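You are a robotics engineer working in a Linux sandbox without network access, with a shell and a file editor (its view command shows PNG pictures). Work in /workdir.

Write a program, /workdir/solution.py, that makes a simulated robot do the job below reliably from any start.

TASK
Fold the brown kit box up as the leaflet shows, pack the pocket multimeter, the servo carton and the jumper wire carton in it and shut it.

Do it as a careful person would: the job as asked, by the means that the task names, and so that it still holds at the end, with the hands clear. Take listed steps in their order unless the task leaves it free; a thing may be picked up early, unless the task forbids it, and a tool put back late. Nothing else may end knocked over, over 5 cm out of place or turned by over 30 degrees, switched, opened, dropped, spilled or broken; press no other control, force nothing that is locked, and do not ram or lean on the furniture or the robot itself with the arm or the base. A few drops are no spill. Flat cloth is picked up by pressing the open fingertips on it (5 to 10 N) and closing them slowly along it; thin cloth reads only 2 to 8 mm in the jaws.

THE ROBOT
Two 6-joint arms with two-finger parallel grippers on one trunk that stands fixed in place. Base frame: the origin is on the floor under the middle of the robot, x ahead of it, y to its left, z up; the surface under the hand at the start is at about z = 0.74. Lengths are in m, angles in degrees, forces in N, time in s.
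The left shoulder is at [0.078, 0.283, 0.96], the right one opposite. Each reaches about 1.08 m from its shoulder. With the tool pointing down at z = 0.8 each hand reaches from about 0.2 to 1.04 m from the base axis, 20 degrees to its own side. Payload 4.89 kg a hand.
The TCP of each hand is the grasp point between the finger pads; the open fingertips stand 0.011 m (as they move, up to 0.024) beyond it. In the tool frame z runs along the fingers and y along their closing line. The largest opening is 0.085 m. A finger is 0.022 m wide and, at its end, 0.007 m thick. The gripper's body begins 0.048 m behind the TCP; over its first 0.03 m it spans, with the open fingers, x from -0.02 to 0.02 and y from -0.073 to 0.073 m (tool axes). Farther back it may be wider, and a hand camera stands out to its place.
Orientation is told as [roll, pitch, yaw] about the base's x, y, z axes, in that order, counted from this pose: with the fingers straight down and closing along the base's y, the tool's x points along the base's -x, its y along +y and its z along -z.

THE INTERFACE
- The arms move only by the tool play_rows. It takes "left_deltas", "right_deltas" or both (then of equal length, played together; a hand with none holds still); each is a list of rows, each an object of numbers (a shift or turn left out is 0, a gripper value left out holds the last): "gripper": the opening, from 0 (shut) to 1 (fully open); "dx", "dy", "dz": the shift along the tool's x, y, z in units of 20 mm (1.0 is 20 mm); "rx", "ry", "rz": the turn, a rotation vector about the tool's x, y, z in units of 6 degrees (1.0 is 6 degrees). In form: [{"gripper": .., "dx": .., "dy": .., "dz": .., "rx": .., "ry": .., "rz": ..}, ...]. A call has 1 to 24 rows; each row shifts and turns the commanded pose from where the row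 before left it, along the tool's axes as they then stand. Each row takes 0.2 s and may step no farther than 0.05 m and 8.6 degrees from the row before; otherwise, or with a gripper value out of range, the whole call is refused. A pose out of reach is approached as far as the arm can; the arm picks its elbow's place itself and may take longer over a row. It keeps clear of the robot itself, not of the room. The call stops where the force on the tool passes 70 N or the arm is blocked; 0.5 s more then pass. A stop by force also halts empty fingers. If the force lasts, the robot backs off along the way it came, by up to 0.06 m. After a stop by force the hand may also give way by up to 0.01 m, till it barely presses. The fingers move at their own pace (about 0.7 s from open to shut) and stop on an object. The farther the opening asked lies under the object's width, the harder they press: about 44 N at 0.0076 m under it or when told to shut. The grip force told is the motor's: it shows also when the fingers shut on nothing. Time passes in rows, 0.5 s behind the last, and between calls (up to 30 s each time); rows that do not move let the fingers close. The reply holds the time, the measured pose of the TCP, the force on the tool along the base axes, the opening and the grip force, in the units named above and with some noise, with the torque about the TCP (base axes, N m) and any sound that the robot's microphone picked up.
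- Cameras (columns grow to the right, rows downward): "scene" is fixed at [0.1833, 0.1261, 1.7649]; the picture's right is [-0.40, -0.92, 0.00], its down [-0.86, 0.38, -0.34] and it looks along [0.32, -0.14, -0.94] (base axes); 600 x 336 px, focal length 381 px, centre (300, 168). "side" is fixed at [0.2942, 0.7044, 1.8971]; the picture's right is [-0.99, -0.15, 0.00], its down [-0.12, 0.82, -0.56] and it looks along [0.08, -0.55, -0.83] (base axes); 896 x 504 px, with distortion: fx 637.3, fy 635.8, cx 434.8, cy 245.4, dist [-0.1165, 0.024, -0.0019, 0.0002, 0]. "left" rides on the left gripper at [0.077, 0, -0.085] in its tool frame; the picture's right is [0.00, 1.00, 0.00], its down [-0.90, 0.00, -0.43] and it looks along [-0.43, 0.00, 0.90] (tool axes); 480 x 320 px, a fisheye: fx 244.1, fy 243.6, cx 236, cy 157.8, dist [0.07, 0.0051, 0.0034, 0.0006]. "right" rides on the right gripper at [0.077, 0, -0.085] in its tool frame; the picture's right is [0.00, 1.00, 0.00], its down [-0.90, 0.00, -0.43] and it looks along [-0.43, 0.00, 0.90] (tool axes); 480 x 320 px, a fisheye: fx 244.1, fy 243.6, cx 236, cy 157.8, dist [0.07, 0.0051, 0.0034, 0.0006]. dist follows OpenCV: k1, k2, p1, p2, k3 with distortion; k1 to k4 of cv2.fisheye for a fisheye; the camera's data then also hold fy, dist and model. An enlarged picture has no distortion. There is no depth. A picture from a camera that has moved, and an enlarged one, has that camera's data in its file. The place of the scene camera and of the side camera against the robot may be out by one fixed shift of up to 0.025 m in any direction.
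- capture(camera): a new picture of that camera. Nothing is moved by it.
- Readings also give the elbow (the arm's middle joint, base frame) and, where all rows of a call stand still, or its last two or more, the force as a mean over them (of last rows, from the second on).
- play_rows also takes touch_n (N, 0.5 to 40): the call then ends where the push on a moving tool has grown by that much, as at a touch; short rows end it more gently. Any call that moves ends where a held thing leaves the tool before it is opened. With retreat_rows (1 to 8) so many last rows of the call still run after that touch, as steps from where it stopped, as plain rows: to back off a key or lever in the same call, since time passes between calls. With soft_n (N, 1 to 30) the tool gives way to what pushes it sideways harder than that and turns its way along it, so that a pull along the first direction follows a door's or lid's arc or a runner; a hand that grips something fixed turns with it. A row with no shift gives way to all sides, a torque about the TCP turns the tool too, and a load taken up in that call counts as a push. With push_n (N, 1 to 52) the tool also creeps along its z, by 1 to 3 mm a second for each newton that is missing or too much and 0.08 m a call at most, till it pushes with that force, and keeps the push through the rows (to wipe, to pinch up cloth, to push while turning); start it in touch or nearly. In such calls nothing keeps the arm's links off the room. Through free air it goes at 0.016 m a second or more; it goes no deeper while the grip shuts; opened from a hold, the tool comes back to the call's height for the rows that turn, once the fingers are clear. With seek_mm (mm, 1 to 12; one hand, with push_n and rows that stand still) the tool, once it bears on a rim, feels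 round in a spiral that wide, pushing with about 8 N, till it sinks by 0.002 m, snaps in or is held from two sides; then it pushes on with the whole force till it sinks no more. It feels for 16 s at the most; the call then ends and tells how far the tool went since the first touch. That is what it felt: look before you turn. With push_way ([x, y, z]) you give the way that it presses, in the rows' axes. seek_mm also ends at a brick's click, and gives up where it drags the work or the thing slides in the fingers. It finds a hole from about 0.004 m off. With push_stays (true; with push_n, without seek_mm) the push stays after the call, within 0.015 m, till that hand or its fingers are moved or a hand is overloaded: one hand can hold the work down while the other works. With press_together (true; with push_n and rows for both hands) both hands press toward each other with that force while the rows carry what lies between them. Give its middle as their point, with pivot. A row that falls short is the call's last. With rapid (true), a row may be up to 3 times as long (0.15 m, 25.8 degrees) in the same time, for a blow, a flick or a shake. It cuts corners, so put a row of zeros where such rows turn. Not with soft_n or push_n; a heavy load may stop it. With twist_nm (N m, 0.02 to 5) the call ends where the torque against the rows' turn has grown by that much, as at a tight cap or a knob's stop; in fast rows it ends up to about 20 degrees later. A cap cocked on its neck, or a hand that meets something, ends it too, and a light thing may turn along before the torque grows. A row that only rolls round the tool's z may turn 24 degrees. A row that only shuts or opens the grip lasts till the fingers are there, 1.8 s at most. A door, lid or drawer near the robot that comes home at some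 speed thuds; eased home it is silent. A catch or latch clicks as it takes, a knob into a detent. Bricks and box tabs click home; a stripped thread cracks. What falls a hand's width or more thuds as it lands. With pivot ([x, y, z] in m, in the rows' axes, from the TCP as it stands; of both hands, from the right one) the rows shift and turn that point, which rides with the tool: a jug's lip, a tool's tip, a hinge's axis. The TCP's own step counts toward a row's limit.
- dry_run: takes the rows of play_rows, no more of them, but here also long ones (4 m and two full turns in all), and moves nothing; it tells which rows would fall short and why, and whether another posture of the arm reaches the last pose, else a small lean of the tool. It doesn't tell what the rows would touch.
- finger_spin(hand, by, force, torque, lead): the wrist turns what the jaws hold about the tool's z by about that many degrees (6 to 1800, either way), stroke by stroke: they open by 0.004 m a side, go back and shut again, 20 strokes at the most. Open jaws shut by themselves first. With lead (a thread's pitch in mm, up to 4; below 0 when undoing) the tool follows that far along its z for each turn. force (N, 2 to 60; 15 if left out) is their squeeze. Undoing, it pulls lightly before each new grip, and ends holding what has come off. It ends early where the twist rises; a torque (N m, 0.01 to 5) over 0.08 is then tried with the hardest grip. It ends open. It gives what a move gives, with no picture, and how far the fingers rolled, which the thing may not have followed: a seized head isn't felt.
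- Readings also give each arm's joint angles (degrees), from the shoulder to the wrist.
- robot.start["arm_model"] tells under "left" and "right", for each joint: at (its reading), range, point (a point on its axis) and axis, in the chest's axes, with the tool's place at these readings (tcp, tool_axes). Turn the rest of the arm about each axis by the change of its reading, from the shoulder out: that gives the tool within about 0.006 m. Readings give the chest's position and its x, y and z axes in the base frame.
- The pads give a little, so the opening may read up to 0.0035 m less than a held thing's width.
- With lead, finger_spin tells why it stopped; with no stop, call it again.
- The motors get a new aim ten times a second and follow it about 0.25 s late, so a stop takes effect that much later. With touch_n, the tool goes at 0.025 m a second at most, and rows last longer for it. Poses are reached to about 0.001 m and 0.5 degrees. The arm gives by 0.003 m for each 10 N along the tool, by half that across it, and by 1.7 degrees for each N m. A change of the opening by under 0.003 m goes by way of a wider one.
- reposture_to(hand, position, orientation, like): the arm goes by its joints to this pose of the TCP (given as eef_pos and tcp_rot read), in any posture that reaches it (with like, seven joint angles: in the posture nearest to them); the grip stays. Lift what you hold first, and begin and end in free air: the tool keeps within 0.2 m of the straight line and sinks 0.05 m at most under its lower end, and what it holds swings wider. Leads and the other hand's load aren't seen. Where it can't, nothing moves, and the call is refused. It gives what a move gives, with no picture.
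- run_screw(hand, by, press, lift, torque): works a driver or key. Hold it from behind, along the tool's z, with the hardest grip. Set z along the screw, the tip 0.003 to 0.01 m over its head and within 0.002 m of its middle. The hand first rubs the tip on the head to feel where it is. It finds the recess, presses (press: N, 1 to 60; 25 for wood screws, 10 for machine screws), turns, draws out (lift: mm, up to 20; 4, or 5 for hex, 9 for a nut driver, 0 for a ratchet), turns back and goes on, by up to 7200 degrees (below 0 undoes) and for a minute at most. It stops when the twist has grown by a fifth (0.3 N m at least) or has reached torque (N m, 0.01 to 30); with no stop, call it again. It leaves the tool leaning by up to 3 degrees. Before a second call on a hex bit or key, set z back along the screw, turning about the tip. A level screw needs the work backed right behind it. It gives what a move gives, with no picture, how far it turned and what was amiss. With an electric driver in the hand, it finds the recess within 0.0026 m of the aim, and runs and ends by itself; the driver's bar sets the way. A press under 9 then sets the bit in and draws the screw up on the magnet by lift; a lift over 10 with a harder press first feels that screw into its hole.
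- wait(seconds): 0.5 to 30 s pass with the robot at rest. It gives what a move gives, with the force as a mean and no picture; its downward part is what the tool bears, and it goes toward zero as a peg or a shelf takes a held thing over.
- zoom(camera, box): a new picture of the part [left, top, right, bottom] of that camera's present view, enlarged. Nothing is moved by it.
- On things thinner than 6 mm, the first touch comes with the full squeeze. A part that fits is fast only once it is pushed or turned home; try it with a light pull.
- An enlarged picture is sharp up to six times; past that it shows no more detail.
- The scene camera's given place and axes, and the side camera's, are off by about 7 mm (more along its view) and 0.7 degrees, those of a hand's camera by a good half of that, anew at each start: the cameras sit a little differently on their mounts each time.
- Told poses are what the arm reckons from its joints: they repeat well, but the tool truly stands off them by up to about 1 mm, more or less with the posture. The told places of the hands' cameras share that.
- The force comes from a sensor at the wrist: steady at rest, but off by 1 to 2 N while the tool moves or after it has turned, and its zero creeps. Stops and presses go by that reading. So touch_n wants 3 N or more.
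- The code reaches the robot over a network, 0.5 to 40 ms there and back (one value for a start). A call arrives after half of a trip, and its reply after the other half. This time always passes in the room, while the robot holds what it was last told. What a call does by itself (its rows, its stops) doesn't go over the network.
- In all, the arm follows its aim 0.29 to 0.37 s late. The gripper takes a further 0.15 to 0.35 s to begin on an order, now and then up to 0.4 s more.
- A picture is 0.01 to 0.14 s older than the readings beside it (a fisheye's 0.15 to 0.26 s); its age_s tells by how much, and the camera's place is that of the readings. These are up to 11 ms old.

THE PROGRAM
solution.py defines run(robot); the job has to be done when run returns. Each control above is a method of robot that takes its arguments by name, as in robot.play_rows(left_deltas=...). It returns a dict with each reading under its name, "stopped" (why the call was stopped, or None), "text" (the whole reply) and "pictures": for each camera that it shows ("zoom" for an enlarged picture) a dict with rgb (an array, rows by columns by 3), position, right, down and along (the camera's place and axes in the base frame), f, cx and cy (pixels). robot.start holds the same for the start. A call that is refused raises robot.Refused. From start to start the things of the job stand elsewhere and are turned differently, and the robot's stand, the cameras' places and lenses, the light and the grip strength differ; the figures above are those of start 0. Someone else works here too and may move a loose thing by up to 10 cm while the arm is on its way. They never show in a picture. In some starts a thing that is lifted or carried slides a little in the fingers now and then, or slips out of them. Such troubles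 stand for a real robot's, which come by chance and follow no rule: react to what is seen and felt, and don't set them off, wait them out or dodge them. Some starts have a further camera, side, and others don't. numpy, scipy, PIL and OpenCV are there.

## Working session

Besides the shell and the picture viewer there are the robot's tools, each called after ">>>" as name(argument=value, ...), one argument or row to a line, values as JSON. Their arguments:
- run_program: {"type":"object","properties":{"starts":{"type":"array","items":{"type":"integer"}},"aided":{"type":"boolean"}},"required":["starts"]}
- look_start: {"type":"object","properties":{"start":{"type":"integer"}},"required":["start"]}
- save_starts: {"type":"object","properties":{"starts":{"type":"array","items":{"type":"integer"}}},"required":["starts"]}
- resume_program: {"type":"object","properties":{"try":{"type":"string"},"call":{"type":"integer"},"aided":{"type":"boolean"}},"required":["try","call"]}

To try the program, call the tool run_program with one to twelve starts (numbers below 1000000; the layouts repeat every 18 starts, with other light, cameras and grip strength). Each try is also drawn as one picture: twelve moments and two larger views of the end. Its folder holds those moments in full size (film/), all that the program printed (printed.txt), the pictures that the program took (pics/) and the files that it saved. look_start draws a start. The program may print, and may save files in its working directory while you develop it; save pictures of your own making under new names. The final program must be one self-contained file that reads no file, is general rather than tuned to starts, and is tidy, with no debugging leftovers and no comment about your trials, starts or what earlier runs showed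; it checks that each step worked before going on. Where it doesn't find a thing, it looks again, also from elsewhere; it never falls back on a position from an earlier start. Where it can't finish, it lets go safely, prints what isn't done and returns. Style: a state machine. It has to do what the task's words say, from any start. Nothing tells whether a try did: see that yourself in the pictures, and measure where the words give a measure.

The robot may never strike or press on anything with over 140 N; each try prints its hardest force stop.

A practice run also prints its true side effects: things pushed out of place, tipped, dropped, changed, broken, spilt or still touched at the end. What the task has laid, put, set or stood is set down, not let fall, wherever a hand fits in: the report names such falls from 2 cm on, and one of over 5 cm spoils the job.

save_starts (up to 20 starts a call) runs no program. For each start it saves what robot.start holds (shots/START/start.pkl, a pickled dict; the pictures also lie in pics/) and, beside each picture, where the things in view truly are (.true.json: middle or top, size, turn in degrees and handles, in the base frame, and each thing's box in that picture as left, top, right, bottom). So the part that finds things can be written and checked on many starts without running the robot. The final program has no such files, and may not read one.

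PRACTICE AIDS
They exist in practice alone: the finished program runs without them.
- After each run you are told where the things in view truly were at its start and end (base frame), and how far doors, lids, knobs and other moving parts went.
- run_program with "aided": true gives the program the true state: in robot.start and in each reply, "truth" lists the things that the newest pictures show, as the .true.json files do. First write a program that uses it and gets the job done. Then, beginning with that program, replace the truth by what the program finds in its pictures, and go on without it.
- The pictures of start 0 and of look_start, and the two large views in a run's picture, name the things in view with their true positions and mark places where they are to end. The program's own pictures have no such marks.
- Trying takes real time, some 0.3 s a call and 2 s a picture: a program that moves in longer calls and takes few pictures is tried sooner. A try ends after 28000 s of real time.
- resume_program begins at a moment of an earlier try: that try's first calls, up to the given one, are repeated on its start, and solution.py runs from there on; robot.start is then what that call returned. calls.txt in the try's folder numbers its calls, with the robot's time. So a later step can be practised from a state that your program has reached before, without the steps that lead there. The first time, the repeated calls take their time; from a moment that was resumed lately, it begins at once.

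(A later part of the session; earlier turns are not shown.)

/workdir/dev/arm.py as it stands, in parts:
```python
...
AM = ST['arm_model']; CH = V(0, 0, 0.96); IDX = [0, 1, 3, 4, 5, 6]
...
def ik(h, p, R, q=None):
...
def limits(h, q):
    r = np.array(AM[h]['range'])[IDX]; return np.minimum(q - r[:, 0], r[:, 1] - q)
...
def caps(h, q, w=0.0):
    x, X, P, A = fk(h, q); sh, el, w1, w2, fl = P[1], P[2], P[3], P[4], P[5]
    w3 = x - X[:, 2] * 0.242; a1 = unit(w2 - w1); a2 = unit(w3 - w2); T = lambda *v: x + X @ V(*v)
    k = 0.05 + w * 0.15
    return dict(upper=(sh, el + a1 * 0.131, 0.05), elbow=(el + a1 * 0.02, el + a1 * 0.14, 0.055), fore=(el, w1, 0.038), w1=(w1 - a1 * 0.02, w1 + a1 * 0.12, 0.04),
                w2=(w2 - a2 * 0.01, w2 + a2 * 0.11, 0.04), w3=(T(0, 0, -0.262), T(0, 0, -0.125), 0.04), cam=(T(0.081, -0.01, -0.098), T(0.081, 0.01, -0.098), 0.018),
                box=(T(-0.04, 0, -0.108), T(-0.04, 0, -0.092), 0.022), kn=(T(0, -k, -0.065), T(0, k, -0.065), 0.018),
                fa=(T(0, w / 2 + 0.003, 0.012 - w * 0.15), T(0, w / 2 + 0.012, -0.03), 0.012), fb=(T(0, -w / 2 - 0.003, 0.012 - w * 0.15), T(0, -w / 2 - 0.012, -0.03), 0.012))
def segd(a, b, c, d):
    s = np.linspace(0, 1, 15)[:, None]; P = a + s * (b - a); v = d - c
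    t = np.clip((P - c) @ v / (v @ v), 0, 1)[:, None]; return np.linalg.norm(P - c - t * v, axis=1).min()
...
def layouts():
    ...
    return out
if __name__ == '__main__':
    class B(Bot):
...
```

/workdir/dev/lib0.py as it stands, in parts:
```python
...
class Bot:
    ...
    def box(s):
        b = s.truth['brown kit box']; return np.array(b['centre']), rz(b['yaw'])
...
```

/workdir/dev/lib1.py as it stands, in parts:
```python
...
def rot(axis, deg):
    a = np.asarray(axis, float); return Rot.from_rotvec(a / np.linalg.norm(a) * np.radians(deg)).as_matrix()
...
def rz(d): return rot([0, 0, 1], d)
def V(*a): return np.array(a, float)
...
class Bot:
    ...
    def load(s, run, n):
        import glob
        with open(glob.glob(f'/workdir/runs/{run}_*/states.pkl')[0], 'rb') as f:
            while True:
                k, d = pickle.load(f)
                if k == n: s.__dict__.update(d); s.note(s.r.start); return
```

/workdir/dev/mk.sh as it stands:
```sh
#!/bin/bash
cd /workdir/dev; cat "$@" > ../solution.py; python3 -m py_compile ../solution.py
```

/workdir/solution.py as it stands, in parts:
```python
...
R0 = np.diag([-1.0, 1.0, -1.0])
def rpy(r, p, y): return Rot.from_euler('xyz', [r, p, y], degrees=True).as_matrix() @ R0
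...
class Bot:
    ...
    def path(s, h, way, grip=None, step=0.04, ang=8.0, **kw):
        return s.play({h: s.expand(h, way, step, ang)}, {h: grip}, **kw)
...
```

View /tmp/m.png

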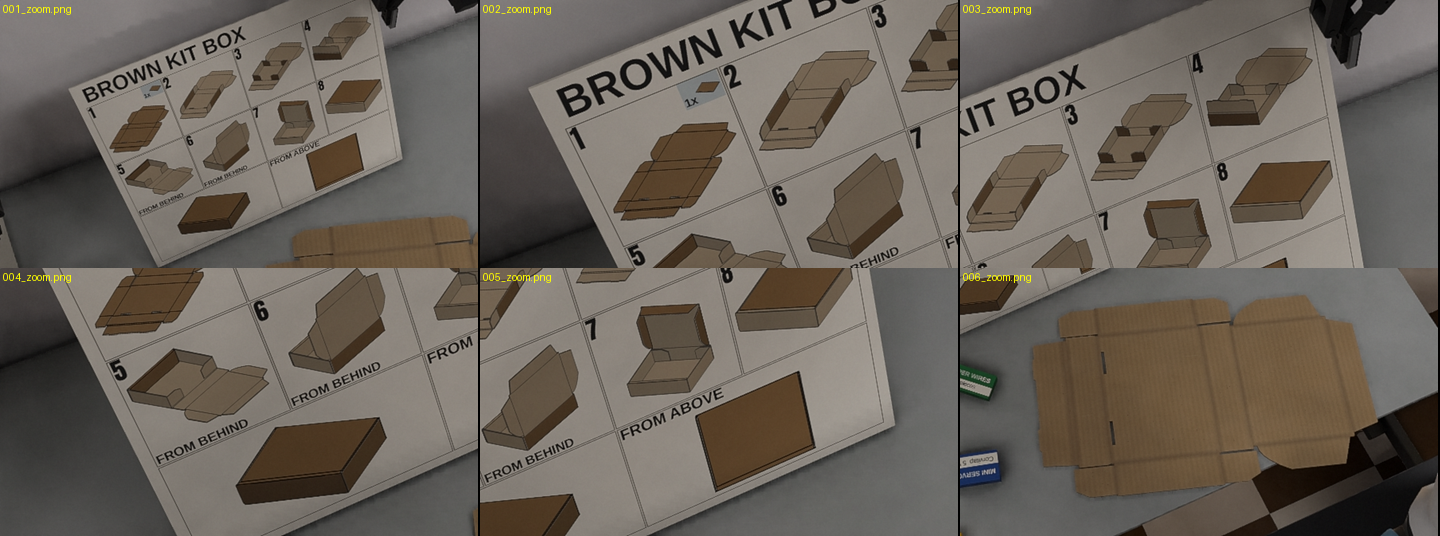

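View /tmp/m2.png

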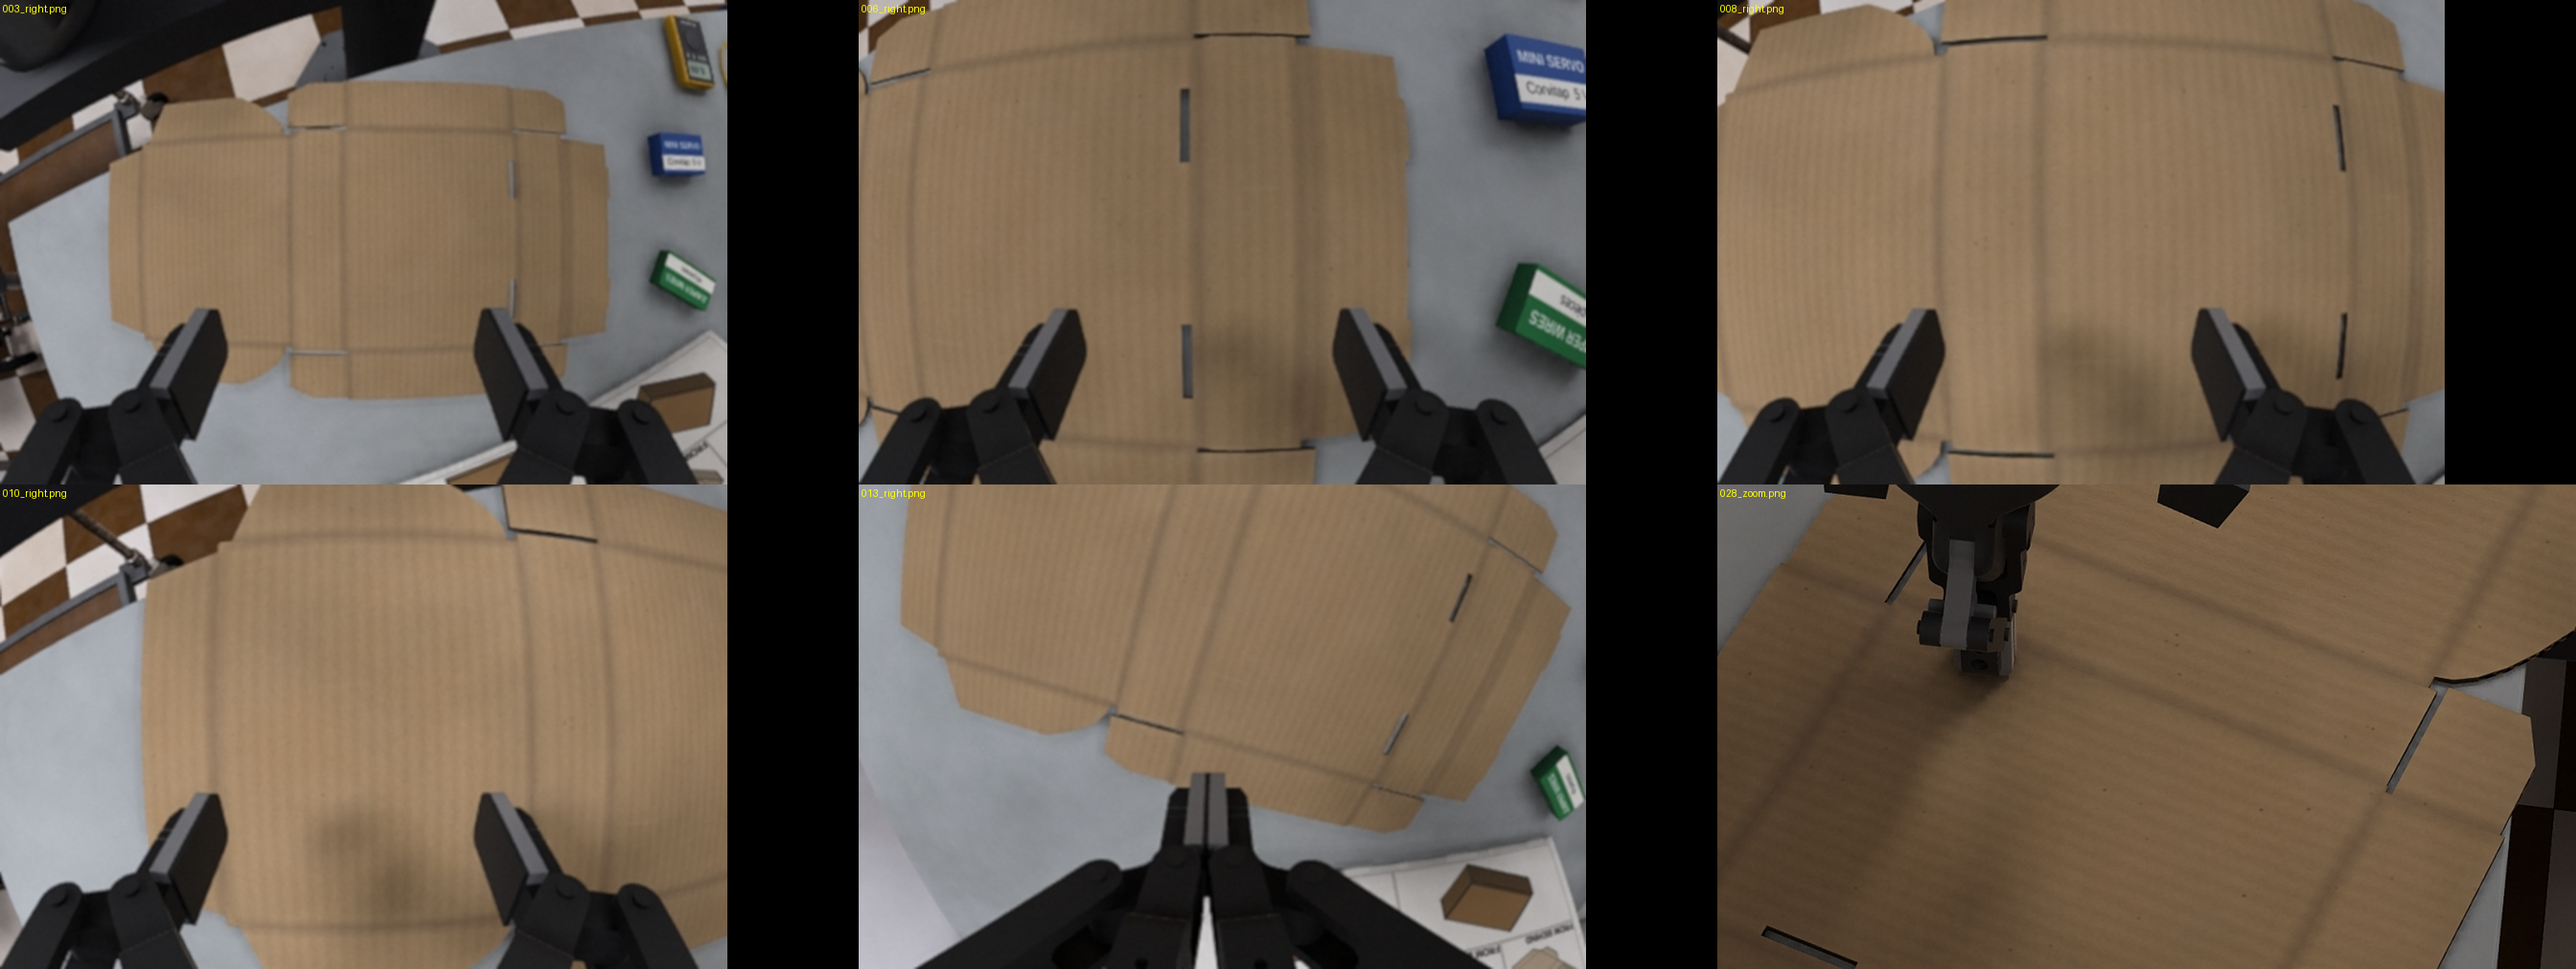

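```bash
cd /workdir/dev; cat > lay.py <<'EOF'
from arm import *
LY=layouts()
for s,th in enumerate(LY):
    b=th['brown kit box']; c=V(*b['centre']); W=rz(b['yaw']-180)
    lf=th.get('box leaflet')
    out=f"{s:2d} box({c[0]:.3f},{c[1]:.3f}) yaw {((b['yaw'])%360-180):4.0f} "
    if lf: 
        out+=f"leaf({lf['centre'][0]-0.0965:.3f},{lf['centre'][1]:.2f},{lf['yaw']+90:.0f}) "
    for n in ('pocket multimeter','servo carton','jumper wire carton'):
        t=th.get(n)
        if t:
            p=V(*t['centre']); Q=rz(t['yaw']); sx,sy,_=t['size']
            C=np.array([p+Q@V(a*sx/2,b_*sy/2,0) for a in(-1,1) for b_ in(-1,1)])
            out+=f"{n[:6]}({p[0]:.2f},{p[1]:.2f} ymin {C[:,1].min():.2f}) "
        else: out+=n[:6]+'? '
    print(out)
EOF
python3 lay.py; head -5 ../runs/012_start0/calls.txt; tail -3 ../runs/012_start0/calls.txt; sed -n 44,48p ../runs/012_start0/calls.txt
```

```text
 0 box(0.416,-0.117) yaw  -18 leaf(0.632,-0.03,3) pocket(0.30,0.27 ymin 0.23) servo (0.41,0.18 ymin 0.14) jumper(0.55,0.14 ymin 0.10) 
 1 box(0.419,-0.158) yaw    1 leaf(0.621,-0.08,-6) pocket(0.34,0.20 ymin 0.15) servo (0.47,0.13 ymin 0.10) jumper(0.61,0.20 ymin 0.16) 
 2 box(0.382,-0.068) yaw   19 leaf(0.598,-0.09,0) pocket(0.29,0.15 ymin 0.10) servo (0.41,0.19 ymin 0.16) jumper(0.51,0.15 ymin 0.10) 
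 3 box(0.398,-0.194) yaw  -12 leaf(0.581,-0.26,1) pocket(0.30,0.06 ymin 0.03) servo (0.40,0.12 ymin 0.08) jumper(0.58,0.05 ymin 0.00) 
 4 box(0.415,-0.209) yaw  -28 leaf(0.639,-0.32,2) pocket(0.33,0.06 ymin 0.01) servo (0.41,0.06 ymin 0.02) jumper(0.57,0.02 ymin -0.02) 
 5 box(0.377,-0.204) yaw   19 leaf(0.580,-0.12,5) pocket(0.28,0.07 ymin 0.02) servo (0.28,0.18 ymin 0.14) jumper(0.49,0.11 ymin 0.06) 
 6 box(0.452,-0.176) yaw  -15 leaf(0.646,-0.17,1) pocket(0.33,0.12 ymin 0.07) servo (0.46,0.09 ymin 0.05) jumper(0.56,0.10 ymin 0.07) 
 7 box(0.460,-0.179) yaw   -6 leaf(0.664,-0.16,5) pocket(0.38,0.16 ymin 0.11) servo (0.61,0.14 ymin 0.10) jumper(0.51,0.05 ymin 0.03) 
 8 box(0.451,-0.090) yaw   -3 leaf(0.682,-0.12,-3) pocket(0.45,0.20 ymin 0.16) servo (0.71,0.16 ymin 0.12) jumper(0.60,0.15 ymin 0.11) 
 9 box(0.517,-0.127) yaw  -17 leaf(0.699,-0.19,0) pocket(0.38,0.15 ymin 0.10) servo (0.49,0.13 ymin 0.10) jumper(0.61,0.15 ymin 0.12) 
10 box(0.393,-0.267) yaw  -12 leaf(0.597,-0.24,0) pocket(0.38,0.06 ymin 0.01) servo (0.54,-0.01 ymin -0.04) jumper(0.47,0.10 ymin 0.05) 
11 box(0.472,-0.124) yaw   -3 leaf(0.673,-0.17,4) pocket(0.37,0.14 ymin 0.09) servo (0.53,0.12 ymin 0.08) jumper(0.66,0.14 ymin 0.12) 
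12 box(0.407,-0.176) yaw  -24 leaf(0.620,-0.17,-2) pocket(0.52,0.15 ymin 0.11) servo (0.34,0.07 ymin 0.03) jumper(0.54,0.04 ymin 0.02) 
13 box(0.510,-0.166) yaw  -10 leaf(0.684,-0.16,-3) pocket(0.38,0.19 ymin 0.14) servo (0.51,0.12 ymin 0.10) jumper(0.72,0.14 ymin 0.10) 
14 box(0.347,-0.115) yaw   -2 leaf(0.561,-0.25,-5) pocket(0.29,0.16 ymin 0.11) servo (0.47,0.08 ymin 0.04) jumper(0.45,0.17 ymin 0.14) 
15 box(0.492,-0.223) yaw    1 pocket(0.38,0.08 ymin 0.03) servo (0.45,0.07 ymin 0.03) jumper(0.64,0.03 ymin -0.00) 
16 box(0.413,-0.193) yaw  -11 leaf(0.623,-0.10,-2) pocket(0.41,0.14 ymin 0.10) servo (0.43,0.06 ymin 0.03) jumper(0.54,0.12 ymin 0.08) 
17 box(0.456,-0.155) yaw   -5 leaf(0.647,-0.09,1) pocket(0.34,0.15 ymin 0.10) servo (0.48,0.16 ymin 0.12) jumper(0.60,0.19 ymin 0.16) 
1 1.9 s play_rows
2 5.5 s play_rows
3 7.0 s play_rows
4 9.3 s play_rows
5 11.0 s play_rows
64 165.7 s play_rows
65 176.3 s wait
66 176.3 s capture
44 80.9 s play_rows
45 83.1 s play_rows
46 83.1 s capture
47 87.0 s play_rows
48 107.6 s wait
```

```bash
cd /workdir/dev; python3 - <<'EOF'
from arm import *
LY=layouts()
print([th['brown kit box']['foot_top_z'] for th in LY])
import pickle
for s in range(0,18,3):
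    st=pickle.load(open(f'/workdir/shots/{s}/start.pkl','rb'))
    print(s, st['left_eef_pos'], st['left_tcp_rot'], st['right_eef_pos'], st['right_tcp_rot'], st.get('chest position'), list(st['pictures']))
print(st.keys()); print(AM['left']['range'], AM['right']['range'])
EOF
tail -c 2500 ../runs/011_start0/printed.txt
```

```text
[[0.74, 0.743], [0.74, 0.743], [0.74, 0.743], [0.74, 0.743], [0.74, 0.743], [0.74, 0.743], [0.74, 0.743], [0.74, 0.743], [0.74, 0.743], [0.74, 0.743], [0.74, 0.743], [0.74, 0.743], [0.74, 0.743], [0.74, 0.743], [0.74, 0.743], [0.74, 0.743], [0.74, 0.743], [0.74, 0.743]]
0 [0.5966, 0.3532, 1.0547] [0.0, 0.0, -0.1] [0.7265, -0.2789, 0.9838] [0.0, 0.0, 0.0] [0.0, 0.0001, 0.9601] ['scene', 'right', 'left', 'side']
3 [0.5453, 0.1285, 1.0626] [0.0, 0.0, 0.0] [0.5682, -0.2838, 1.006] [0.0, 0.0, 0.0] [-0.0, 0.0, 0.9599] ['scene', 'right', 'left', 'side']
6 [0.5956, 0.1395, 1.0752] [0.0, -0.1, -0.1] [0.6832, -0.2796, 0.9875] [0.0, 0.0, -0.1] [-0.0, -0.0001, 0.96] ['scene', 'right', 'left', 'side']
9 [0.5282, 0.1872, 1.0616] [0.0, -0.1, -0.1] [0.5372, -0.1601, 1.0442] [0.1, -0.1, 0.0] [-0.0001, -0.0, 0.96] ['scene', 'right', 'left', 'side']
12 [0.6776, 0.2815, 0.981] [0.0, 0.0, 0.0] [0.6192, -0.4127, 1.0814] [-0.1, 0.0, 0.2] [-0.0001, 0.0002, 0.96] ['scene', 'right', 'left', 'side']
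15 [0.5456, 0.1277, 1.0183] [0.0, 0.0, 0.0] [0.5528, -0.3682, 1.0826] [-0.1, -0.1, 0.0] [0.0001, 0.0, 0.9601] ['scene', 'right', 'left', 'side']
dict_keys(['stopped', 'text', 'time_s', 'left_eef_pos', 'left_tcp_rot', 'left_wrist_force', 'left_ft_torque', 'left_width', 'left_gripper_force', 'left_joint angles', 'left_elbow', 'right_eef_pos', 'right_tcp_rot', 'right_wrist_force', 'right_ft_torque', 'right_width', 'right_gripper_force', 'right_joint angles', 'right_elbow', 'chest position', 'chest axes', 'pictures', 'arm_model'])
[[-170.0, 170.0], [-95.0, 112.0], [0.0, 0.0], [2.0, 164.0], [-66.0, 273.0], [-170.0, 170.0], [-175.0, 175.0]] [[-170.0, 170.0], [-95.0, 112.0], [0.0, 0.0], [2.0, 164.0], [-66.0, 273.0], [-170.0, 170.0], [-175.0, 175.0]]
5  0.9  0.8] w=0.0 Rside=42.4 box=[1.0, 0.0, 1.0, 0, 0]
[23] 120 l tip=[-94.5   0.5  35.6] e=[-0.2  0.5 -0.4] F=[-1.4  1.2 -0.4] w=0.0 Rside=42.4 box=[1.0, 0.0, 1.0, 0, 0]
[24] released l tip=[-157.4    0.2   34.9] e=[ 0.   0.2 -0.1] F=[-0.6  1.5  0.4] w=0.0 Rside=42.4 box=[1.0, 0.0, 1.0, 0, 0]
[25] 120 l tip=[-94.2   0.3  35.8] e=[ 0.1  0.3 -0.2] F=[-1.4  0.6 -0.1] w=0.0 Rside=42.4 box=[1.0, 0.0, 1.0, 0, 0]
[26] released l tip=[-157.     0.8   34.3] e=[ 0.5  0.7 -0.7] F=[-0.5  0.8 -0.7] w=0.0 Rside=42.0 box=[1.0, 0.0, 1.0, 0, 0]
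[27] 130 l tip=[-88.4   0.5  31.6] e=[ 0.2  0.5 -0.7] F=[-1.3  1.4 -0.1] w=0.0 Rside=42.0 box=[1.0, 0.0, 1.0, 0, 0]
[28] released l tip=[-157.1    0.2   34.5] e=[ 0.3  0.3 -0.5] F=[-0.6  1.6 -0.5] w=0.0 Rside=42.0 box=[1.0, 0.0, 1.0, 0, 0]
[29] 150 l tip=[-79.2   0.7  21.8] e=[ 0.3  0.7 -0.5] F=[-1.4  1.1 -0.7] w=0.0 Rside=42.0 box=[1.0, 0.0, 1.0, 0, 0]
[30] released l tip=[-157.2    0.5   34.8] e=[ 0.2  0.5 -0.2] F=[-0.8  0.7  0. ] w=0.0 Rside=42.0 box=[1.0, 0.0, 1.0, 0, 0]
[35]  l tip=[161.    0.5   1.2] e=[6.1 0.6 0.9] F=[14.4  0.1 -0.1] w=0.0 Lside=0.9 Rside=42.0 box=[1.0, 0.0, 1.0, 0, 0]
[36] 8 l tip=[159.9   0.4   6.5] e=[5.5 0.5 0.4] F=[14.4  0.1 -1.5] w=0.0 Lside=7.4 Rside=42.0 box=[0.0, 0.0, 1.0, 0, 0]
[37] 16 l tip=[158.9   0.4  11.9] e=[5.6 0.5 0. ] F=[15.2  0.1 -1.5] w=0.0 Lside=13.9 Rside=42.0 box=[0.0, 0.0, 1.0, 0, 0]
[38] 24 l tip=[156.8   0.5  18.3] e=[5.5 0.6 0.9] F=[13.5  0.3 -0.3] w=0.0 Lside=21.9 Rside=42.0 box=[0.0, 0.0, 1.0, 0, 0]
[39] off l tip=[167.1   0.2   1.3] e=[ 0.6  0.2 -0.7] F=[-1.   0.5 -0.1] w=0.0 Lside=4.8 Rside=41.9 box=[0.0, 0.0, 1.0, 0, 0]
[40] in l tip=[159.9   0.2   2.5] e=[3.6 0.3 0.4] F=[ 7.7 -0.7 -0.3] w=0.0 Lside=6.5 Rside=41.9 box=[0.0, 0.0, 1.0, 0, 0]
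[41] 30 l tip=[156.4   0.2  17.1] e=[4.8 0.4 0.6] F=[11.  -1.7 -0.6] w=0.0 Lside=24.2 Rside=41.9 box=[0.0, 0.0, 1.0, 0, 0]
[42] 50 l tip=[147.2   0.1  31.4] e=[3.9 0.2 1.9] F=[ 9.  -0.4  3.5] w=0.0 Lside=45.1 Rside=41.9 box=[0.0, 0.0, 1.0, 0, 0]
[43] 70 l tip=[132.    0.3  38.8] e=[2.1 0.3 1. ] F=[4.7 0.4 2.2] w=0.0 Lside=66.9 Rside=41.9 box=[0.0, 0.0, 1.0, 0, 0]
[44] 130 l tip=[90.2 -0.  33.3] e=[ 1.4 -0.   1. ] F=[ 2.1 -0.1  2.6] w=0.0 Lside=127.3 Rside=41.9 box=[0.0, 0.0, 1.0, 0, 0]
[45] released l tip=[157.9   0.2  34.6] e=[ 0.4  0.3 -0.4] F=[-0.8  1.1 -0.9] w=0.0 Lside=64.3 Rside=41.9 box=[0.0, 0.0, 1.0, 0, 0]
[48] later r tip=[-0.7 -1.2  8.9] e=[ 1.2  0.4 14.3] F=[-1.7 -0.5 45.4] w=0.0 Lside=64.3 Rside=41.9 box=[0.0, 0.0, 1.0, 0, 0]
```

```bash
cd /workdir/dev; cat > lib2.py <<'EOF'
import numpy as np, cv2, pickle, json, time, glob
from collections import namedtuple
from scipy.spatial.transform import Rotation as Rot
np.set_printoptions(precision=1, suppress=True, linewidth=200)
LEFT, RIGHT = 'left', 'right'
DOWN = np.diag([-1.0, 1.0, -1.0])
Way = namedtuple('Way', 'pos rot width')
def vec(*a): return np.array(a, float)
def sind(a): return np.sin(np.radians(a))
def cosd(a): return np.cos(np.radians(a))
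def turn(axis, deg): return Rot.from_euler(axis, deg, degrees=True).as_matrix()
def tool(yaw, lean_u=0.0, lean_v=0.0):
    return turn('y', lean_u) @ turn('x', -lean_v) @ turn('z', yaw) @ DOWN
def tip_length(width):
    return 23.5 + 57.15 * (np.sqrt(1 - (width / 114.3 - 0.1115) ** 2) - 0.9938)
class Frame:
    def __init__(self, x, y, z, yaw):
        self.origin, self.yaw, self.rot = vec(x, y, z), yaw, turn('z', yaw)
    def world(self, p): return self.origin + np.asarray(p, float) @ self.rot.T
    def local(self, p): return (np.asarray(p, float) - self.origin) @ self.rot
    def tip(self, point, rot, spot=(0, 0), width=0.0):
        R = self.rot @ rot
        return Way(self.world(point) - R @ vec(*spot, tip_length(width)), R, width)
class Hands:
    def __init__(self, robot):
        self.robot, self.reading, self.truth, self.n, self.sounds = robot, None, {}, 0, []
        self.note(robot.start)
        if self.reading: self.aim = {h: self.pose(h) for h in (LEFT, RIGHT)}
    def note(self, reply):
        if 'left_eef_pos' in reply: self.reading = {k: v for k, v in reply.items() if k not in ('pictures', 'truth')}
        for t in reply.get('truth', []) or []: self.truth[t['name']] = t
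        extra = [l for l in reply['text'].split('\n') if l and not l.startswith(('left_', 'right_', 'left joints', 'right joints', 'chest', 'time_s', 'stops so far'))]
        if extra and self.n and 'pictures' in reply and not reply['pictures']: print('   NOTE', self.n, extra)
        return reply
    def call(self, name, **kw):
        self.n += 1
        return self.note(getattr(self.robot, name)(**kw))
    def pose(self, hand):
        r = self.reading
        return Way(1000 * vec(*r[hand + '_eef_pos']), turn('xyz', r[hand + '_tcp_rot']) @ DOWN, 1000 * r[hand + '_width'])
    def force(self, hand): return vec(*self.reading[hand + '_wrist_force'])
    def sample(self, hand, ways, step, swing):
        last, out = self.aim[hand], []
        for way in ways:
            spin = Rot.from_matrix(last.rot.T @ way.rot).as_rotvec()
            n = max(1, int(np.ceil(max(np.linalg.norm(way.pos - last.pos) / step, np.degrees(np.linalg.norm(spin)) / swing))))
            for k in range(1, n + 1):
                out.append(Way(last.pos + (way.pos - last.pos) * k / n, last.rot @ Rot.from_rotvec(spin * k / n).as_matrix(), way.width))
            last = way
        return out
    def rows(self, hand, ways):
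        last, out = self.aim[hand], []
        for way in ways:
            shift = last.rot.T @ (way.pos - last.pos) / 20
            spin = np.degrees(Rot.from_matrix(last.rot.T @ way.rot).as_rotvec()) / 6
            row = {k: float(v) for k, v in zip(('dx', 'dy', 'dz', 'rx', 'ry', 'rz'), (*shift, *spin))}
            if abs(way.width - last.width) >= 3.2:
                row['gripper'] = float(np.clip(way.width / 85, 0, 1))
            else:
                way = way._replace(width=last.width)
            out.append(row); last = way
        return out, last
    def move(self, left=(), right=(), step=45.0, swing=8.4, **options):
        plan = {h: self.sample(h, w, step, swing) for h, w in ((LEFT, left), (RIGHT, right)) if len(w)}
        n = max(map(len, plan.values()))
        plan = {h: w + [w[-1]] * (n - len(w)) for h, w in plan.items()}
        for i in range(0, n, 24):
            batch = {h: self.rows(h, w[i:i + 24]) for h, w in plan.items()}
            reply = self.call('play_rows', **{h + '_deltas': b[0] for h, b in batch.items()}, **options)
            for h, b in batch.items(): self.aim[h] = b[1]
            if reply['stopped']:
                print('STOP', self.n, list(plan), reply['stopped'])
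                for h in (LEFT, RIGHT): self.aim[h] = self.pose(h)._replace(width=self.aim[h].width)
                return False
            for h in plan:
                off = np.linalg.norm(self.pose(h).pos - self.aim[h].pos)
                if off > 3 + 0.5 * np.linalg.norm(self.force(h)): print('DESYNC', self.n, h, round(off, 1), self.force(h))
        return True
    def one(self, hand, ways, **kw): return self.move(**{hand: ways}, **kw)
class Dev:
    def __init__(self, robot):
        self.hands = Hands(robot)
    def truebox(self):
        b = self.hands.truth['brown kit box']
        return Frame(1000 * b['centre'][0], 1000 * b['centre'][1], 740, (b['yaw']) % 360 - 180)
    def ang(self):
        T = self.hands.truth
        d = {n[14:].replace('left ', 'L').replace('right ', 'R').replace(' ', '').replace('front', 'f').replace('back', 'b'): round(t['now']) for n, t in T.items() if 'now' in t and abs(t['now']) > 1.5 and n.startswith('brown')}
        b = T.get('brown kit box')
        if b: d['box'] = '%.0f,%.0f,%.0f,y%.0f,t%.0f' % (*self.box.local(1000 * vec(*b['centre'])), (b['yaw'] - self.box.yaw) % 360 - 180, b['tilt'])
        return ' '.join(f'{k}={v}' for k, v in d.items())
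    def now(self, name): return self.hands.truth['brown kit box ' + name]['now']
    def show(self, h, tag=''):
        H = self.hands; p = H.pose(h); t = self.box.local(p.pos + p.rot[:, 2] * tip_length(p.width))
        print(f"[{H.n}] {tag} {h[0]} tip={t} e={(p.pos - H.aim[h].pos) @ self.box.rot} F={H.force(h) @ self.box.rot} w={p.width:.1f}", self.ang())
    def snap(self, cam='side', at=(0, 0, 30), half=130):
        p = self.cams[cam]; d = self.box.world(at) / 1000 - vec(*p['position']); z = d @ p['along']
        u = p['cx'] + p['f'] * (d @ p['right']) / z; v = p['cy'] + p['f'] * (d @ p['down']) / z; r = p['f'] * half / 1000 / z
        return self.hands.call('zoom', camera=cam, box=[int(u - r * 1.5), int(v - r), int(u + r * 1.5), int(v + r)])
    def mark(self, name):
        H = self.hands
        with open('states.pkl', 'ab') as f:
            pickle.dump((H.n, name, {k: v for k, v in self.__dict__.items() if k != 'hands'}, {k: v for k, v in H.__dict__.items() if k != 'robot'}), f)
        print(f'== {name} call={H.n} t={H.reading["time_s"]}')
    def load(self, run, name):
        with open(glob.glob(f'/workdir/runs/{run:03d}_*/states.pkl')[0], 'rb') as f:
            while True:
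                n, k, a, b = pickle.load(f)
                if k == name: self.__dict__.update(a); self.hands.__dict__.update(b); self.hands.note(self.hands.robot.start); return
    def play(self, steps, resume=None):
        if resume: self.load(*resume)
        else: self.cams = {k: {a: b for a, b in p.items() if a != 'rgb'} for k, p in self.hands.robot.start['pictures'].items()}
        for s in steps:
            self.mark(s); getattr(self, s)()
        self.mark('end')
EOF
cat > job1.py <<'EOF'
CARD = 3.0
SIDE_U, EAR_V, WALL = 101.5, 78.0, 48.0
class Job(Dev):
    def raised(self, hand, z):
        w = self.hands.aim[hand]
        return w._replace(pos=vec(*w.pos[:2], max(w.pos[2], self.box.origin[2] + z)))
    def hold(self, hand, u, v, over=80):
        s = 1 if hand == LEFT else -1
        R = tool(-90 * s, lean_v=35 * s); at = lambda z: self.box.tip((u, v, z), R, (11, 0))
        self.hands.one(hand, [self.raised(hand, over), at(over), at(12)])
        self.hands.one(hand, [self.box.tip((u - 2, v - 1, -10), R, (11, 0))], step=5); self.show(hand, 'hold')
    def place(self):
        H = self.hands; self.box = b = self.truebox()
        goal = Frame(*self.goal, 740, 0)
        def grip(f, s, z): return f.tip((0, 110 * s, z), tool(-90 * s, lean_v=15 * s), (11, 0))
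        H.move([self.raised(LEFT, 300)._replace(width=0)], [self.raised(RIGHT, 330)._replace(width=0)])
        H.move([grip(b, 1, 300), grip(b, 1, 15)], [grip(b, -1, 300), grip(b, -1, 15)])
        H.move([grip(b, 1, -2)], [grip(b, -1, -2)], step=4); self.show(LEFT); self.show(RIGHT)
        fs = [Frame(*(b.origin + (goal.origin - b.origin) * k), b.yaw * (1 - k)) for k in np.linspace(0, 1, 10)[1:]]
        H.move([grip(f, 1, -2) for f in fs], [grip(f, -1, -2) for f in fs]); self.box = goal; self.show(LEFT); self.show(RIGHT)
        H.move([grip(goal, 1, 10), grip(goal, 1, 120)], [grip(goal, -1, 10), grip(goal, -1, 120)])
        H.call('capture', camera='scene'); self.show(LEFT); self.box = self.truebox()
    def side(self, s):
        H = self.hands; v = 20
        def T(x, z, lean=0): return self.box.tip((s * (SIDE_U + x), v, z), tool(0, lean_v=lean), (s * 11, 0))
        H.move([self.raised(LEFT, 110), T(54, 90), T(54, 6)])
        H.move([T(54, 0.3), T(42, 0.3)], step=3); self.show(LEFT, 'edge')
        H.move([T(42 * cosd(a), 42 * sind(a) + 0.3) for a in range(5, 46, 5)]); self.show(LEFT, 'pried')
        def arc(a):
            lean = np.interp(a, [50, 90], [0, 12])
            if a <= 90:
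                r = WALL - np.interp(a, [30, 60], [4, 1.5])
                return T(r * cosd(a) + 1.5 * sind(a), 1.5 + r * sind(a) - 8, lean)
            return T(39 * cosd(a) + 1.5 * sind(a), 1.5 + 39 * sind(a) - 1.5 * cosd(a), lean)
        H.move([T(45, 32), T(55, 25), T(55, 8)], step=12); self.show(LEFT, 'off')
        H.move([arc(a) for a in (20, 20, 27, 34, 41, 48, 55, 62, 70, 80, 90, 100, 110, 120, 130, 136, 140)], step=6); self.show(LEFT, 'over')
        H.call('wait', seconds=20)
        H.move([arc(a) for a in (125, 110, 95)] + [T(25, 45, 12), T(25, 90, 12)], step=15); self.show(LEFT, 'done')
    def sides(self):
        self.hold(RIGHT, 0, -10); self.hands.call('capture', camera=RIGHT)
        self.side(-1); self.side(1)
    def ear(self, s, e, top=160):
        H = self.hands; lean = 8
        def arc(a, z=20, gap=0):
            d = vec(-s * sind(a), e * cosd(a)); n = vec(-s * cosd(a), -e * sind(a))
            c = vec(s * (SIDE_U + 2), e * EAR_V) + 38 * d - n * (1.5 + gap + 11 * abs(n[0]) + 11 * abs(n[1]))
            return self.box.tip((*c, z), tool(0, lean_v=lean))
        H.move([self.raised(LEFT, 90), arc(0, 70, 12), arc(0, 20, 12)])
        for a0, a1 in ((0, 45), (45, 90), (90, 130), (130, top)):
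            H.move([arc(a) for a in np.linspace(a0, a1, 5)], step=10); self.show(LEFT, f'ear {a1}')
        H.move([arc(a) for a in np.linspace(top, 80, 6)] + [arc(70, 20, 5), arc(70, 70, 5)], step=20); self.show(LEFT, 'done')
    def front_ears(self):
        self.hold(RIGHT, 0, -50, 30); self.hands.call('capture', camera=RIGHT)
        self.ear(1, 1); self.ear(-1, 1); self.snap()
    def back_ears(self):
        self.hold(RIGHT, 0, -175, 40); self.hands.call('capture', camera=RIGHT)
        self.ear(-1, -1); self.ear(1, -1); self.snap()
EOF
cat > r.py <<'EOF'
def run(robot):
    j = Job(robot); j.goal = (410, -170)
    j.play(['place', 'sides', 'front_ears', 'back_ears'])
EOF
./mk.sh lib2.py job1.py r.py
```

```text
(no output)
```

>>> run_program(
  starts=[0],
  aided=true,
)

```text
start 0: the program crashed; ended at 0 s after 0 calls; force stops 0; side effects: none; picture: runs/013_start0/film.png
truly, at the start (base frame, m): brown kit box middle [0.416, -0.117, 0.741], turned 162.0 degrees; pocket multimeter middle [0.303, 0.266, 0.748], turned -105.0 degrees; brown kit box inside top [0.416, -0.118, 0.743], turned 162.0 degrees; servo carton middle [0.414, 0.177, 0.75], turned 75.0 degrees; jumper wire carton middle [0.548, 0.143, 0.748], turned -132.0 degrees; box leaflet middle [0.729, -0.027, 0.873], turned -87.0 degrees; brown kit box left back ear middle [0.504, -0.255, 0.741], turned to 0.0 degrees (shut 90.0, open 0.0); wiring chart middle [0.747, 0.585, 0.915], turned -90.0 degrees; brown kit box left side middle [0.536, -0.154, 0.741], turned to 0.0 degrees (shut 90.0, open 0.0); yellow patch plug middle [0.45, 0.328, 0.746], turned -90.0 degrees; yellow patch plug middle [0.45, 0.418, 0.746], turned -90.0 degrees; blue patch plug middle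 [0.45, 0.473, 0.746], turned -90.0 degrees; brown kit box left lid wing middle [0.463, -0.351, 0.741], turned to 0.0 degrees (shut 90.0, open 0.0); brown kit box left front ear middle [0.568, -0.052, 0.741], turned to -0.0 degrees (shut 90.0, open 0.0); yellow patch lead middle [0.349, 0.373, 0.743]; blue patch plug middle [0.45, 0.563, 0.746], turned -90.0 degrees
truly, at the end (base frame, m): brown kit box middle [0.416, -0.117, 0.741], turned 162.0 degrees; pocket multimeter middle [0.303, 0.266, 0.748], turned -105.0 degrees; brown kit box inside top [0.416, -0.118, 0.743], turned 162.0 degrees; servo carton middle [0.414, 0.177, 0.75], turned 75.0 degrees; jumper wire carton middle [0.548, 0.143, 0.748], turned -132.0 degrees; box leaflet middle [0.729, -0.027, 0.873], turned -87.0 degrees; brown kit box left back ear middle [0.504, -0.255, 0.741], turned to 0.0 degrees (shut 90.0, open 0.0); wiring chart middle [0.747, 0.585, 0.915], turned -90.0 degrees; brown kit box left side middle [0.536, -0.154, 0.741], turned to 0.0 degrees (shut 90.0, open 0.0); yellow patch plug middle [0.45, 0.328, 0.746], turned -90.0 degrees; yellow patch plug middle [0.45, 0.418, 0.746], turned -90.0 degrees; blue patch plug middle [0.45, 0.473, 0.746], turned -90.0 degrees; brown kit box left lid wing middle [0.463, -0.351, 0.741], turned to 0.0 degrees (shut 90.0, open 0.0); brown kit box left front ear middle [0.568, -0.052, 0.741], turned to -0.0 degrees (shut 90.0, open 0.0); yellow patch lead middle [0.349, 0.373, 0.743]; blue patch plug middle [0.45, 0.563, 0.746], turned -90.0 degrees
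truly, parts that move: brown kit box left back ear turns from 90 (shut) to 0 (open) degrees: 0 at the start, 0 to 0 on the way, 0 at the end; brown kit box left side turns from 90 (shut) to 0 (open) degrees: 0 at the start, 0 to 0 on the way, 0 at the end; brown kit box left lid wing turns from 90 (shut) to 0 (open) degrees: 0 at the start, 0 to 0 on the way, 0 at the end; brown kit box left front ear turns from 90 (shut) to 0 (open) degrees: -0 at the start, -0 to -0 on the way, -0 at the end
Traceback (most recent call last):
  File "solution.py", line 175, in run
    j.play(['place', 'sides', 'front_ears', 'back_ears'])
    ~~~~~~^^^^^^^^^^^^^^^^^^^^^^^^^^^^^^^^^^^^^^^^^^^^^^^
  File "solution.py", line 114, in play
    self.mark(s); getattr(self, s)()
    ~~~~~~~~~^^^
  File "solution.py", line 103, in mark
    pickle.dump((H.n, name, {k: v for k, v in self.__dict__.items() if k != 'hands'}, {k: v for k, v in H.__dict__.items() if k != 'robot'}), f)
    ~~~~~~~~~~~^^^^^^^^^^^^^^^^^^^^^^^^^^^^^^^^^^^^^^^^^^^^^^^^^^^^^^^^^^^^^^^^^^^^^^^^^^^^^^^^^^^^^^^^^^^^^^^^^^^^^^^^^^^^^^^^^^^^^^^^^^^^^^^^^
_pickle.PicklingError: Can't pickle <class '<run_path>.Way'>: import of module '<run_path>' failed
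```

```bash
cd /workdir/dev; python3 - <<'EOF'
s=open('lib2.py').read()
s=s.replace("class Hands:","import sys, types\n_m = sys.modules['devmod'] = types.ModuleType('devmod')\nfor _c in (Way, Frame): _c.__module__ = 'devmod'; setattr(_m, _c.__name__, _c)\nclass Hands:")
open('lib2.py','w').write(s)
EOF
cat > fake.py <<'EOF'
"""Kinematic stand-in: runs solution.py's motions and reports reach, joint limits and clearances per step."""
import sys, os, pickle, runpy, io, contextlib, numpy as np
sys.path.insert(0, '/workdir/dev')
import arm
from arm import *
class Fake:
    class Refused(Exception): pass
    def __init__(s, n):
        st = pickle.load(open(f'/workdir/shots/{n}/start.pkl', 'rb')); s.lay = layouts()[n]
        s.cmd = {h: (np.array(st[h + '_eef_pos']), rpy(*st[h + '_tcp_rot'])) for h in (L, Rt)}
        s.q = {h: np.array(st[h + '_joint angles'])[IDX] for h in (L, Rt)}; s.w = {L: 0.085, Rt: 0.085}; s.t = 0; s.stat = {}; s.step = ''; s.n = 0
        s.start = dict(st, truth=list(s.lay.values()))
        lf = s.lay.get('box leaflet'); s.leaf = (lf['centre'][0] - 0.0965, lf['centre'][1]) if lf else (0.69, -0.2)
    def reply(s):
        r = dict(stopped=None, text='', time_s=round(s.t, 1), pictures={})
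        for h in (L, Rt):
            p, R = s.cmd[h]
            r.update({h + '_eef_pos': list(p), h + '_tcp_rot': list(Rot.from_matrix(R @ R0).as_euler('xyz', degrees=True)), h + '_wrist_force': [0, 0, 0], h + '_width': s.w[h], h + '_ft_torque': [0, 0, 0], h + '_gripper_force': 0})
        return r
    def low(s, k, v, what):
        d = s.stat.setdefault(s.step, {})
        if k not in d or v < d[k][0]: d[k] = (v, what, s.n)
    def play_rows(s, left_deltas=None, right_deltas=None, **kw):
        s.n += 1; D = {h: d for h, d in ((L, left_deltas), (Rt, right_deltas)) if d}
        for i in range(len(list(D.values())[0])):
            for h, d in D.items():
                r = d[i]; p, R = s.cmd[h]
                p = p + R @ V(*[r.get(k, 0) for k in ('dx', 'dy', 'dz')]) * 0.02
                R = R @ Rot.from_rotvec(np.radians(V(*[r.get(k, 0) for k in ('rx', 'ry', 'rz')]) * 6)).as_matrix()
                s.cmd[h] = p, R; s.w[h] = r.get('gripper', s.w[h] / 0.085) * 0.085
                q = ik(h, p, R, s.q[h])
                if q is None: s.low('lim', -99, h + ' no ik'); continue
                s.low('jump', -np.abs(q - s.q[h]).max(), h[0] + str(np.abs(q - s.q[h]).argmax()))
                s.q[h] = q; m = limits(h, q); s.low('lim', m.min(), h[0] + str(m.argmin()))
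                C = caps(h, q, s.w[h])
                for k, (a, b, rad) in C.items():
                    P = a + np.linspace(0, 1, 6)[:, None] * (b - a)
                    if k not in ('fa', 'fb'): s.low('table', 1000 * (P[:, 2].min() - rad - 0.74), h[0] + k)
                    if k != 'upper':
                        s.low('trunk', 1000 * (np.hypot(np.maximum(P[:, 0] - 0.14, 0), np.maximum(P[:, 2] - 0.80, 0)).min() - rad), h[0] + k)
                    Q = P - V(s.leaf[0], s.leaf[1], 0.74); t = np.clip(Q[:, 0] * 0.454 + Q[:, 2] * 0.891, 0, 0.297)
                    s.low('leaf', 1000 * (np.sqrt((Q[:, 0] - t * 0.454) ** 2 + (Q[:, 2] - t * 0.891) ** 2 + np.maximum(np.abs(Q[:, 1]) - 0.21, 0) ** 2).min() - rad), h[0] + k)
                for k in ('w2', 'w3', 'cam', 'kn', 'box'):
                    for j in ('upper', 'fore'):
                        if (k, j) != ('w2', 'fore'): s.low('self', 1000 * (segd(*C[k][:2], *C[j][:2]) - C[k][2] - C[j][2]), h[0] + k + '-' + j)
            A, B = caps(L, s.q[L], s.w[L]), caps(Rt, s.q[Rt], s.w[Rt])
            a = np.array([c[0] + np.linspace(0, 1, 12)[:, None] * (c[1] - c[0]) for c in A.values()]); b = np.array([c[0] + np.linspace(0, 1, 12)[:, None] * (c[1] - c[0]) for c in B.values()])
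            d = np.linalg.norm(a[:, None, :, None] - b[None, :, None, :], axis=-1).min((2, 3)) - np.array([c[2] for c in A.values()])[:, None] - np.array([c[2] for c in B.values()])
            i_, j_ = np.unravel_index(d.argmin(), d.shape); s.low('gap', 1000 * d.min(), list(A)[i_] + '-' + list(B)[j_])
            s.t += 0.2
        s.t += 0.5
        return s.reply()
    def wait(s, seconds): s.n += 1; s.t += seconds; return s.reply()
    def capture(s, **kw): s.n += 1; return dict(text='', pictures={})
    zoom = capture
BAD = dict(lim=5, gap=30, table=8, leaf=15, trunk=15, self=25, jump=-25)
def check(n, steps=None, verbose=False):
    os.chdir('/tmp'); G = runpy.run_path('/workdir/solution.py'); f = Fake(n)
    J = G['Job']; b = f.lay['brown kit box']
    ymin = min(t['centre'][1] - np.hypot(*t['size'][:2]) / 2 for k, t in f.lay.items() if k in ('pocket multimeter', 'servo carton', 'jumper wire carton'))
    goal = (1000 * f.leaf[0] - 215, min(1000 * ymin - 215, -130))
    J.mark = lambda self, name: setattr(f, 'step', name)
    J.show = lambda *a, **k: None; J.snap = J.show
    old = J.truebox; J.truebox = lambda self: old(self) if f.n == 0 else G['Frame'](*goal, 740, 0)
    j = J(f); j.goal = goal; j.fake = True
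    with contextlib.redirect_stdout(io.StringIO()): j.play(steps or G['STEPS'])
    out = []
    for st, d in f.stat.items():
        bad = [f'{k}={v[0]:.0f}({v[1]}@{v[2]})' for k, v in d.items() if verbose or v[0] < BAD[k]]
        if bad: out.append(f'{st}: ' + ' '.join(bad))
    return f'{n} goal=({goal[0]:.0f},{goal[1]:.0f}) t={f.t:.0f} calls={f.n} ' + ('\n   ' if verbose else ' | ').join([''] + out)
if __name__ == '__main__':
    ns = [int(a) for a in sys.argv[1:] if a.isdigit()]
    from multiprocessing import Pool
    with Pool(2) as P:
        for r in P.starmap(check, [(n, None, '-v' in sys.argv) for n in ns]): print(r)
EOF
cat > r.py <<'EOF'
STEPS = ['place', 'sides', 'front_ears', 'back_ears']
def run(robot):
    j = Job(robot); j.goal = (410, -170)
    j.play(STEPS)
EOF
./mk.sh lib2.py job1.py r.py; time python3 fake.py 0 10 14 9 -v
```

```text
0 goal=(418,-130) t=136 calls=55 
   place: jump=-12(r3@2) lim=14(r2@3) table=68(lkn@4) leaf=45(rfa@1) trunk=174(rkn@3) self=81(rw3-fore@4) gap=137(box-box@4)
   sides: jump=-11(l5@10) lim=20(r2@8) table=31(rcam@8) leaf=38(lfb@19) trunk=51(lcam@11) self=76(rw3-fore@8) gap=19(fb-box@18)
   front_ears: jump=-6(r3@26) lim=18(r2@27) table=31(rcam@27) leaf=80(lfa@29) trunk=87(lcam@35) self=76(rw3-fore@26) gap=73(kn-box@39)
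   back_ears: jump=-8(r3@41) lim=17(r2@42) table=31(rcam@42) leaf=80(lfa@50) trunk=87(lcam@44) self=76(rw3-fore@41) gap=31(kn-box@50)
10 goal=(382,-262) t=136 calls=55 
   place: jump=-14(r3@2) lim=8(r2@3) table=68(rkn@4) leaf=137(lkn@3) trunk=163(rkn@3) self=59(rw2-upper@3) gap=137(box-box@3)
   sides: jump=-10(l5@10) lim=11(r2@8) table=31(rcam@8) leaf=38(lfb@19) trunk=44(lcam@11) self=76(rw3-fore@7) gap=-21(cam-upper@10)
   front_ears: jump=-7(r3@26) lim=12(r2@26) table=31(rcam@27) leaf=80(lfa@29) trunk=68(lcam@35) self=76(rw3-fore@26) gap=73(kn-box@39)
   back_ears: jump=-9(l2@50) lim=13(r2@41) table=31(rcam@42) leaf=80(lfa@50) trunk=68(lcam@44) self=77(rw3-fore@41) gap=-34(cam-upper@44)
14 goal=(346,-176) t=136 calls=55 
   place: jump=-13(r3@2) lim=8(r2@4) table=68(rkn@4) leaf=102(rfb@1) trunk=137(rkn@3) self=57(rw2-upper@4) gap=137(box-box@4)
   sides: jump=-12(r3@7) lim=7(r2@8) table=31(rcam@8) leaf=38(lfb@19) trunk=27(lfb@13) self=55(rw2-upper@8) gap=19(fb-box@18)
   front_ears: jump=-9(r3@26) lim=6(r2@27) table=31(rcam@27) leaf=80(lfa@29) trunk=61(lcam@35) self=47(rw2-upper@27) gap=73(kn-box@39)
   back_ears: jump=-12(r3@41) lim=7(r2@41) table=31(rcam@42) leaf=80(lfa@50) trunk=61(lcam@44) self=50(rw2-upper@41) gap=-22(cam-upper@44)
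9 goal=(484,-130) t=136 calls=55 
   place: jump=-10(r5@2) lim=28(r2@3) table=68(lkn@4) leaf=108(lkn@3) trunk=249(rw2@3) self=81(rw3-fore@4) gap=137(box-box@5)
   sides: jump=-10(l5@10) lim=30(r2@8) table=31(rcam@8) leaf=38(lfb@19) trunk=96(lcam@11) self=76(rw3-fore@8) gap=19(fb-box@18)
   front_ears: jump=-6(l2@35) lim=29(r2@27) table=31(rcam@27) leaf=80(lfa@29) trunk=138(lcam@35) self=76(rw3-fore@26) gap=73(kn-box@39)
   back_ears: jump=-8(l2@50) lim=28(r2@42) table=31(rcam@42) leaf=80(lfa@50) trunk=138(lcam@44) self=76(rw3-fore@41) gap=31(kn-box@50)
real	0m3.595s
user	0m5.673s
sys	0m0.452s
```

```bash
cd /workdir/dev; python3 - <<'EOF'
s=open('job1.py').read()
s=s.replace("self.side(-1); self.side(1)","self.side(-1); self.hands.move([self.box.tip((0, 70, 100), tool(0, lean_v=8))]); self.side(1)")
s=s.replace("self.ear(-1, -1); self.ear(1, -1)","self.ear(-1, -1); self.hands.move([self.box.tip((0, -50, 90), tool(0, lean_v=8))]); self.ear(1, -1)")
open('job1.py','w').write(s)
EOF
sed -i 's/(410, -170)/(415, -140)/' r.py; ./mk.sh lib2.py job1.py r.py; python3 fake.py 0 -v
```

```text
0 goal=(418,-130) t=138 calls=57 
   place: jump=-12(r3@2) lim=14(r2@3) table=68(lkn@4) leaf=45(rfa@1) trunk=174(rkn@3) self=81(rw3-fore@4) gap=137(box-box@4)
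   sides: jump=-11(l5@10) lim=20(r2@8) table=31(rcam@8) leaf=38(lfb@20) trunk=51(lcam@11) self=76(rw3-fore@8) gap=39(cam-box@24)
   front_ears: jump=-6(r3@27) lim=18(r2@28) table=31(rcam@28) leaf=80(lfa@30) trunk=87(lcam@36) self=76(rw3-fore@27) gap=73(kn-box@40)
   back_ears: jump=-8(r3@42) lim=17(r2@43) table=31(rcam@43) leaf=80(lfa@52) trunk=87(lcam@45) self=76(rw3-fore@42) gap=40(cam-upper@45)
```

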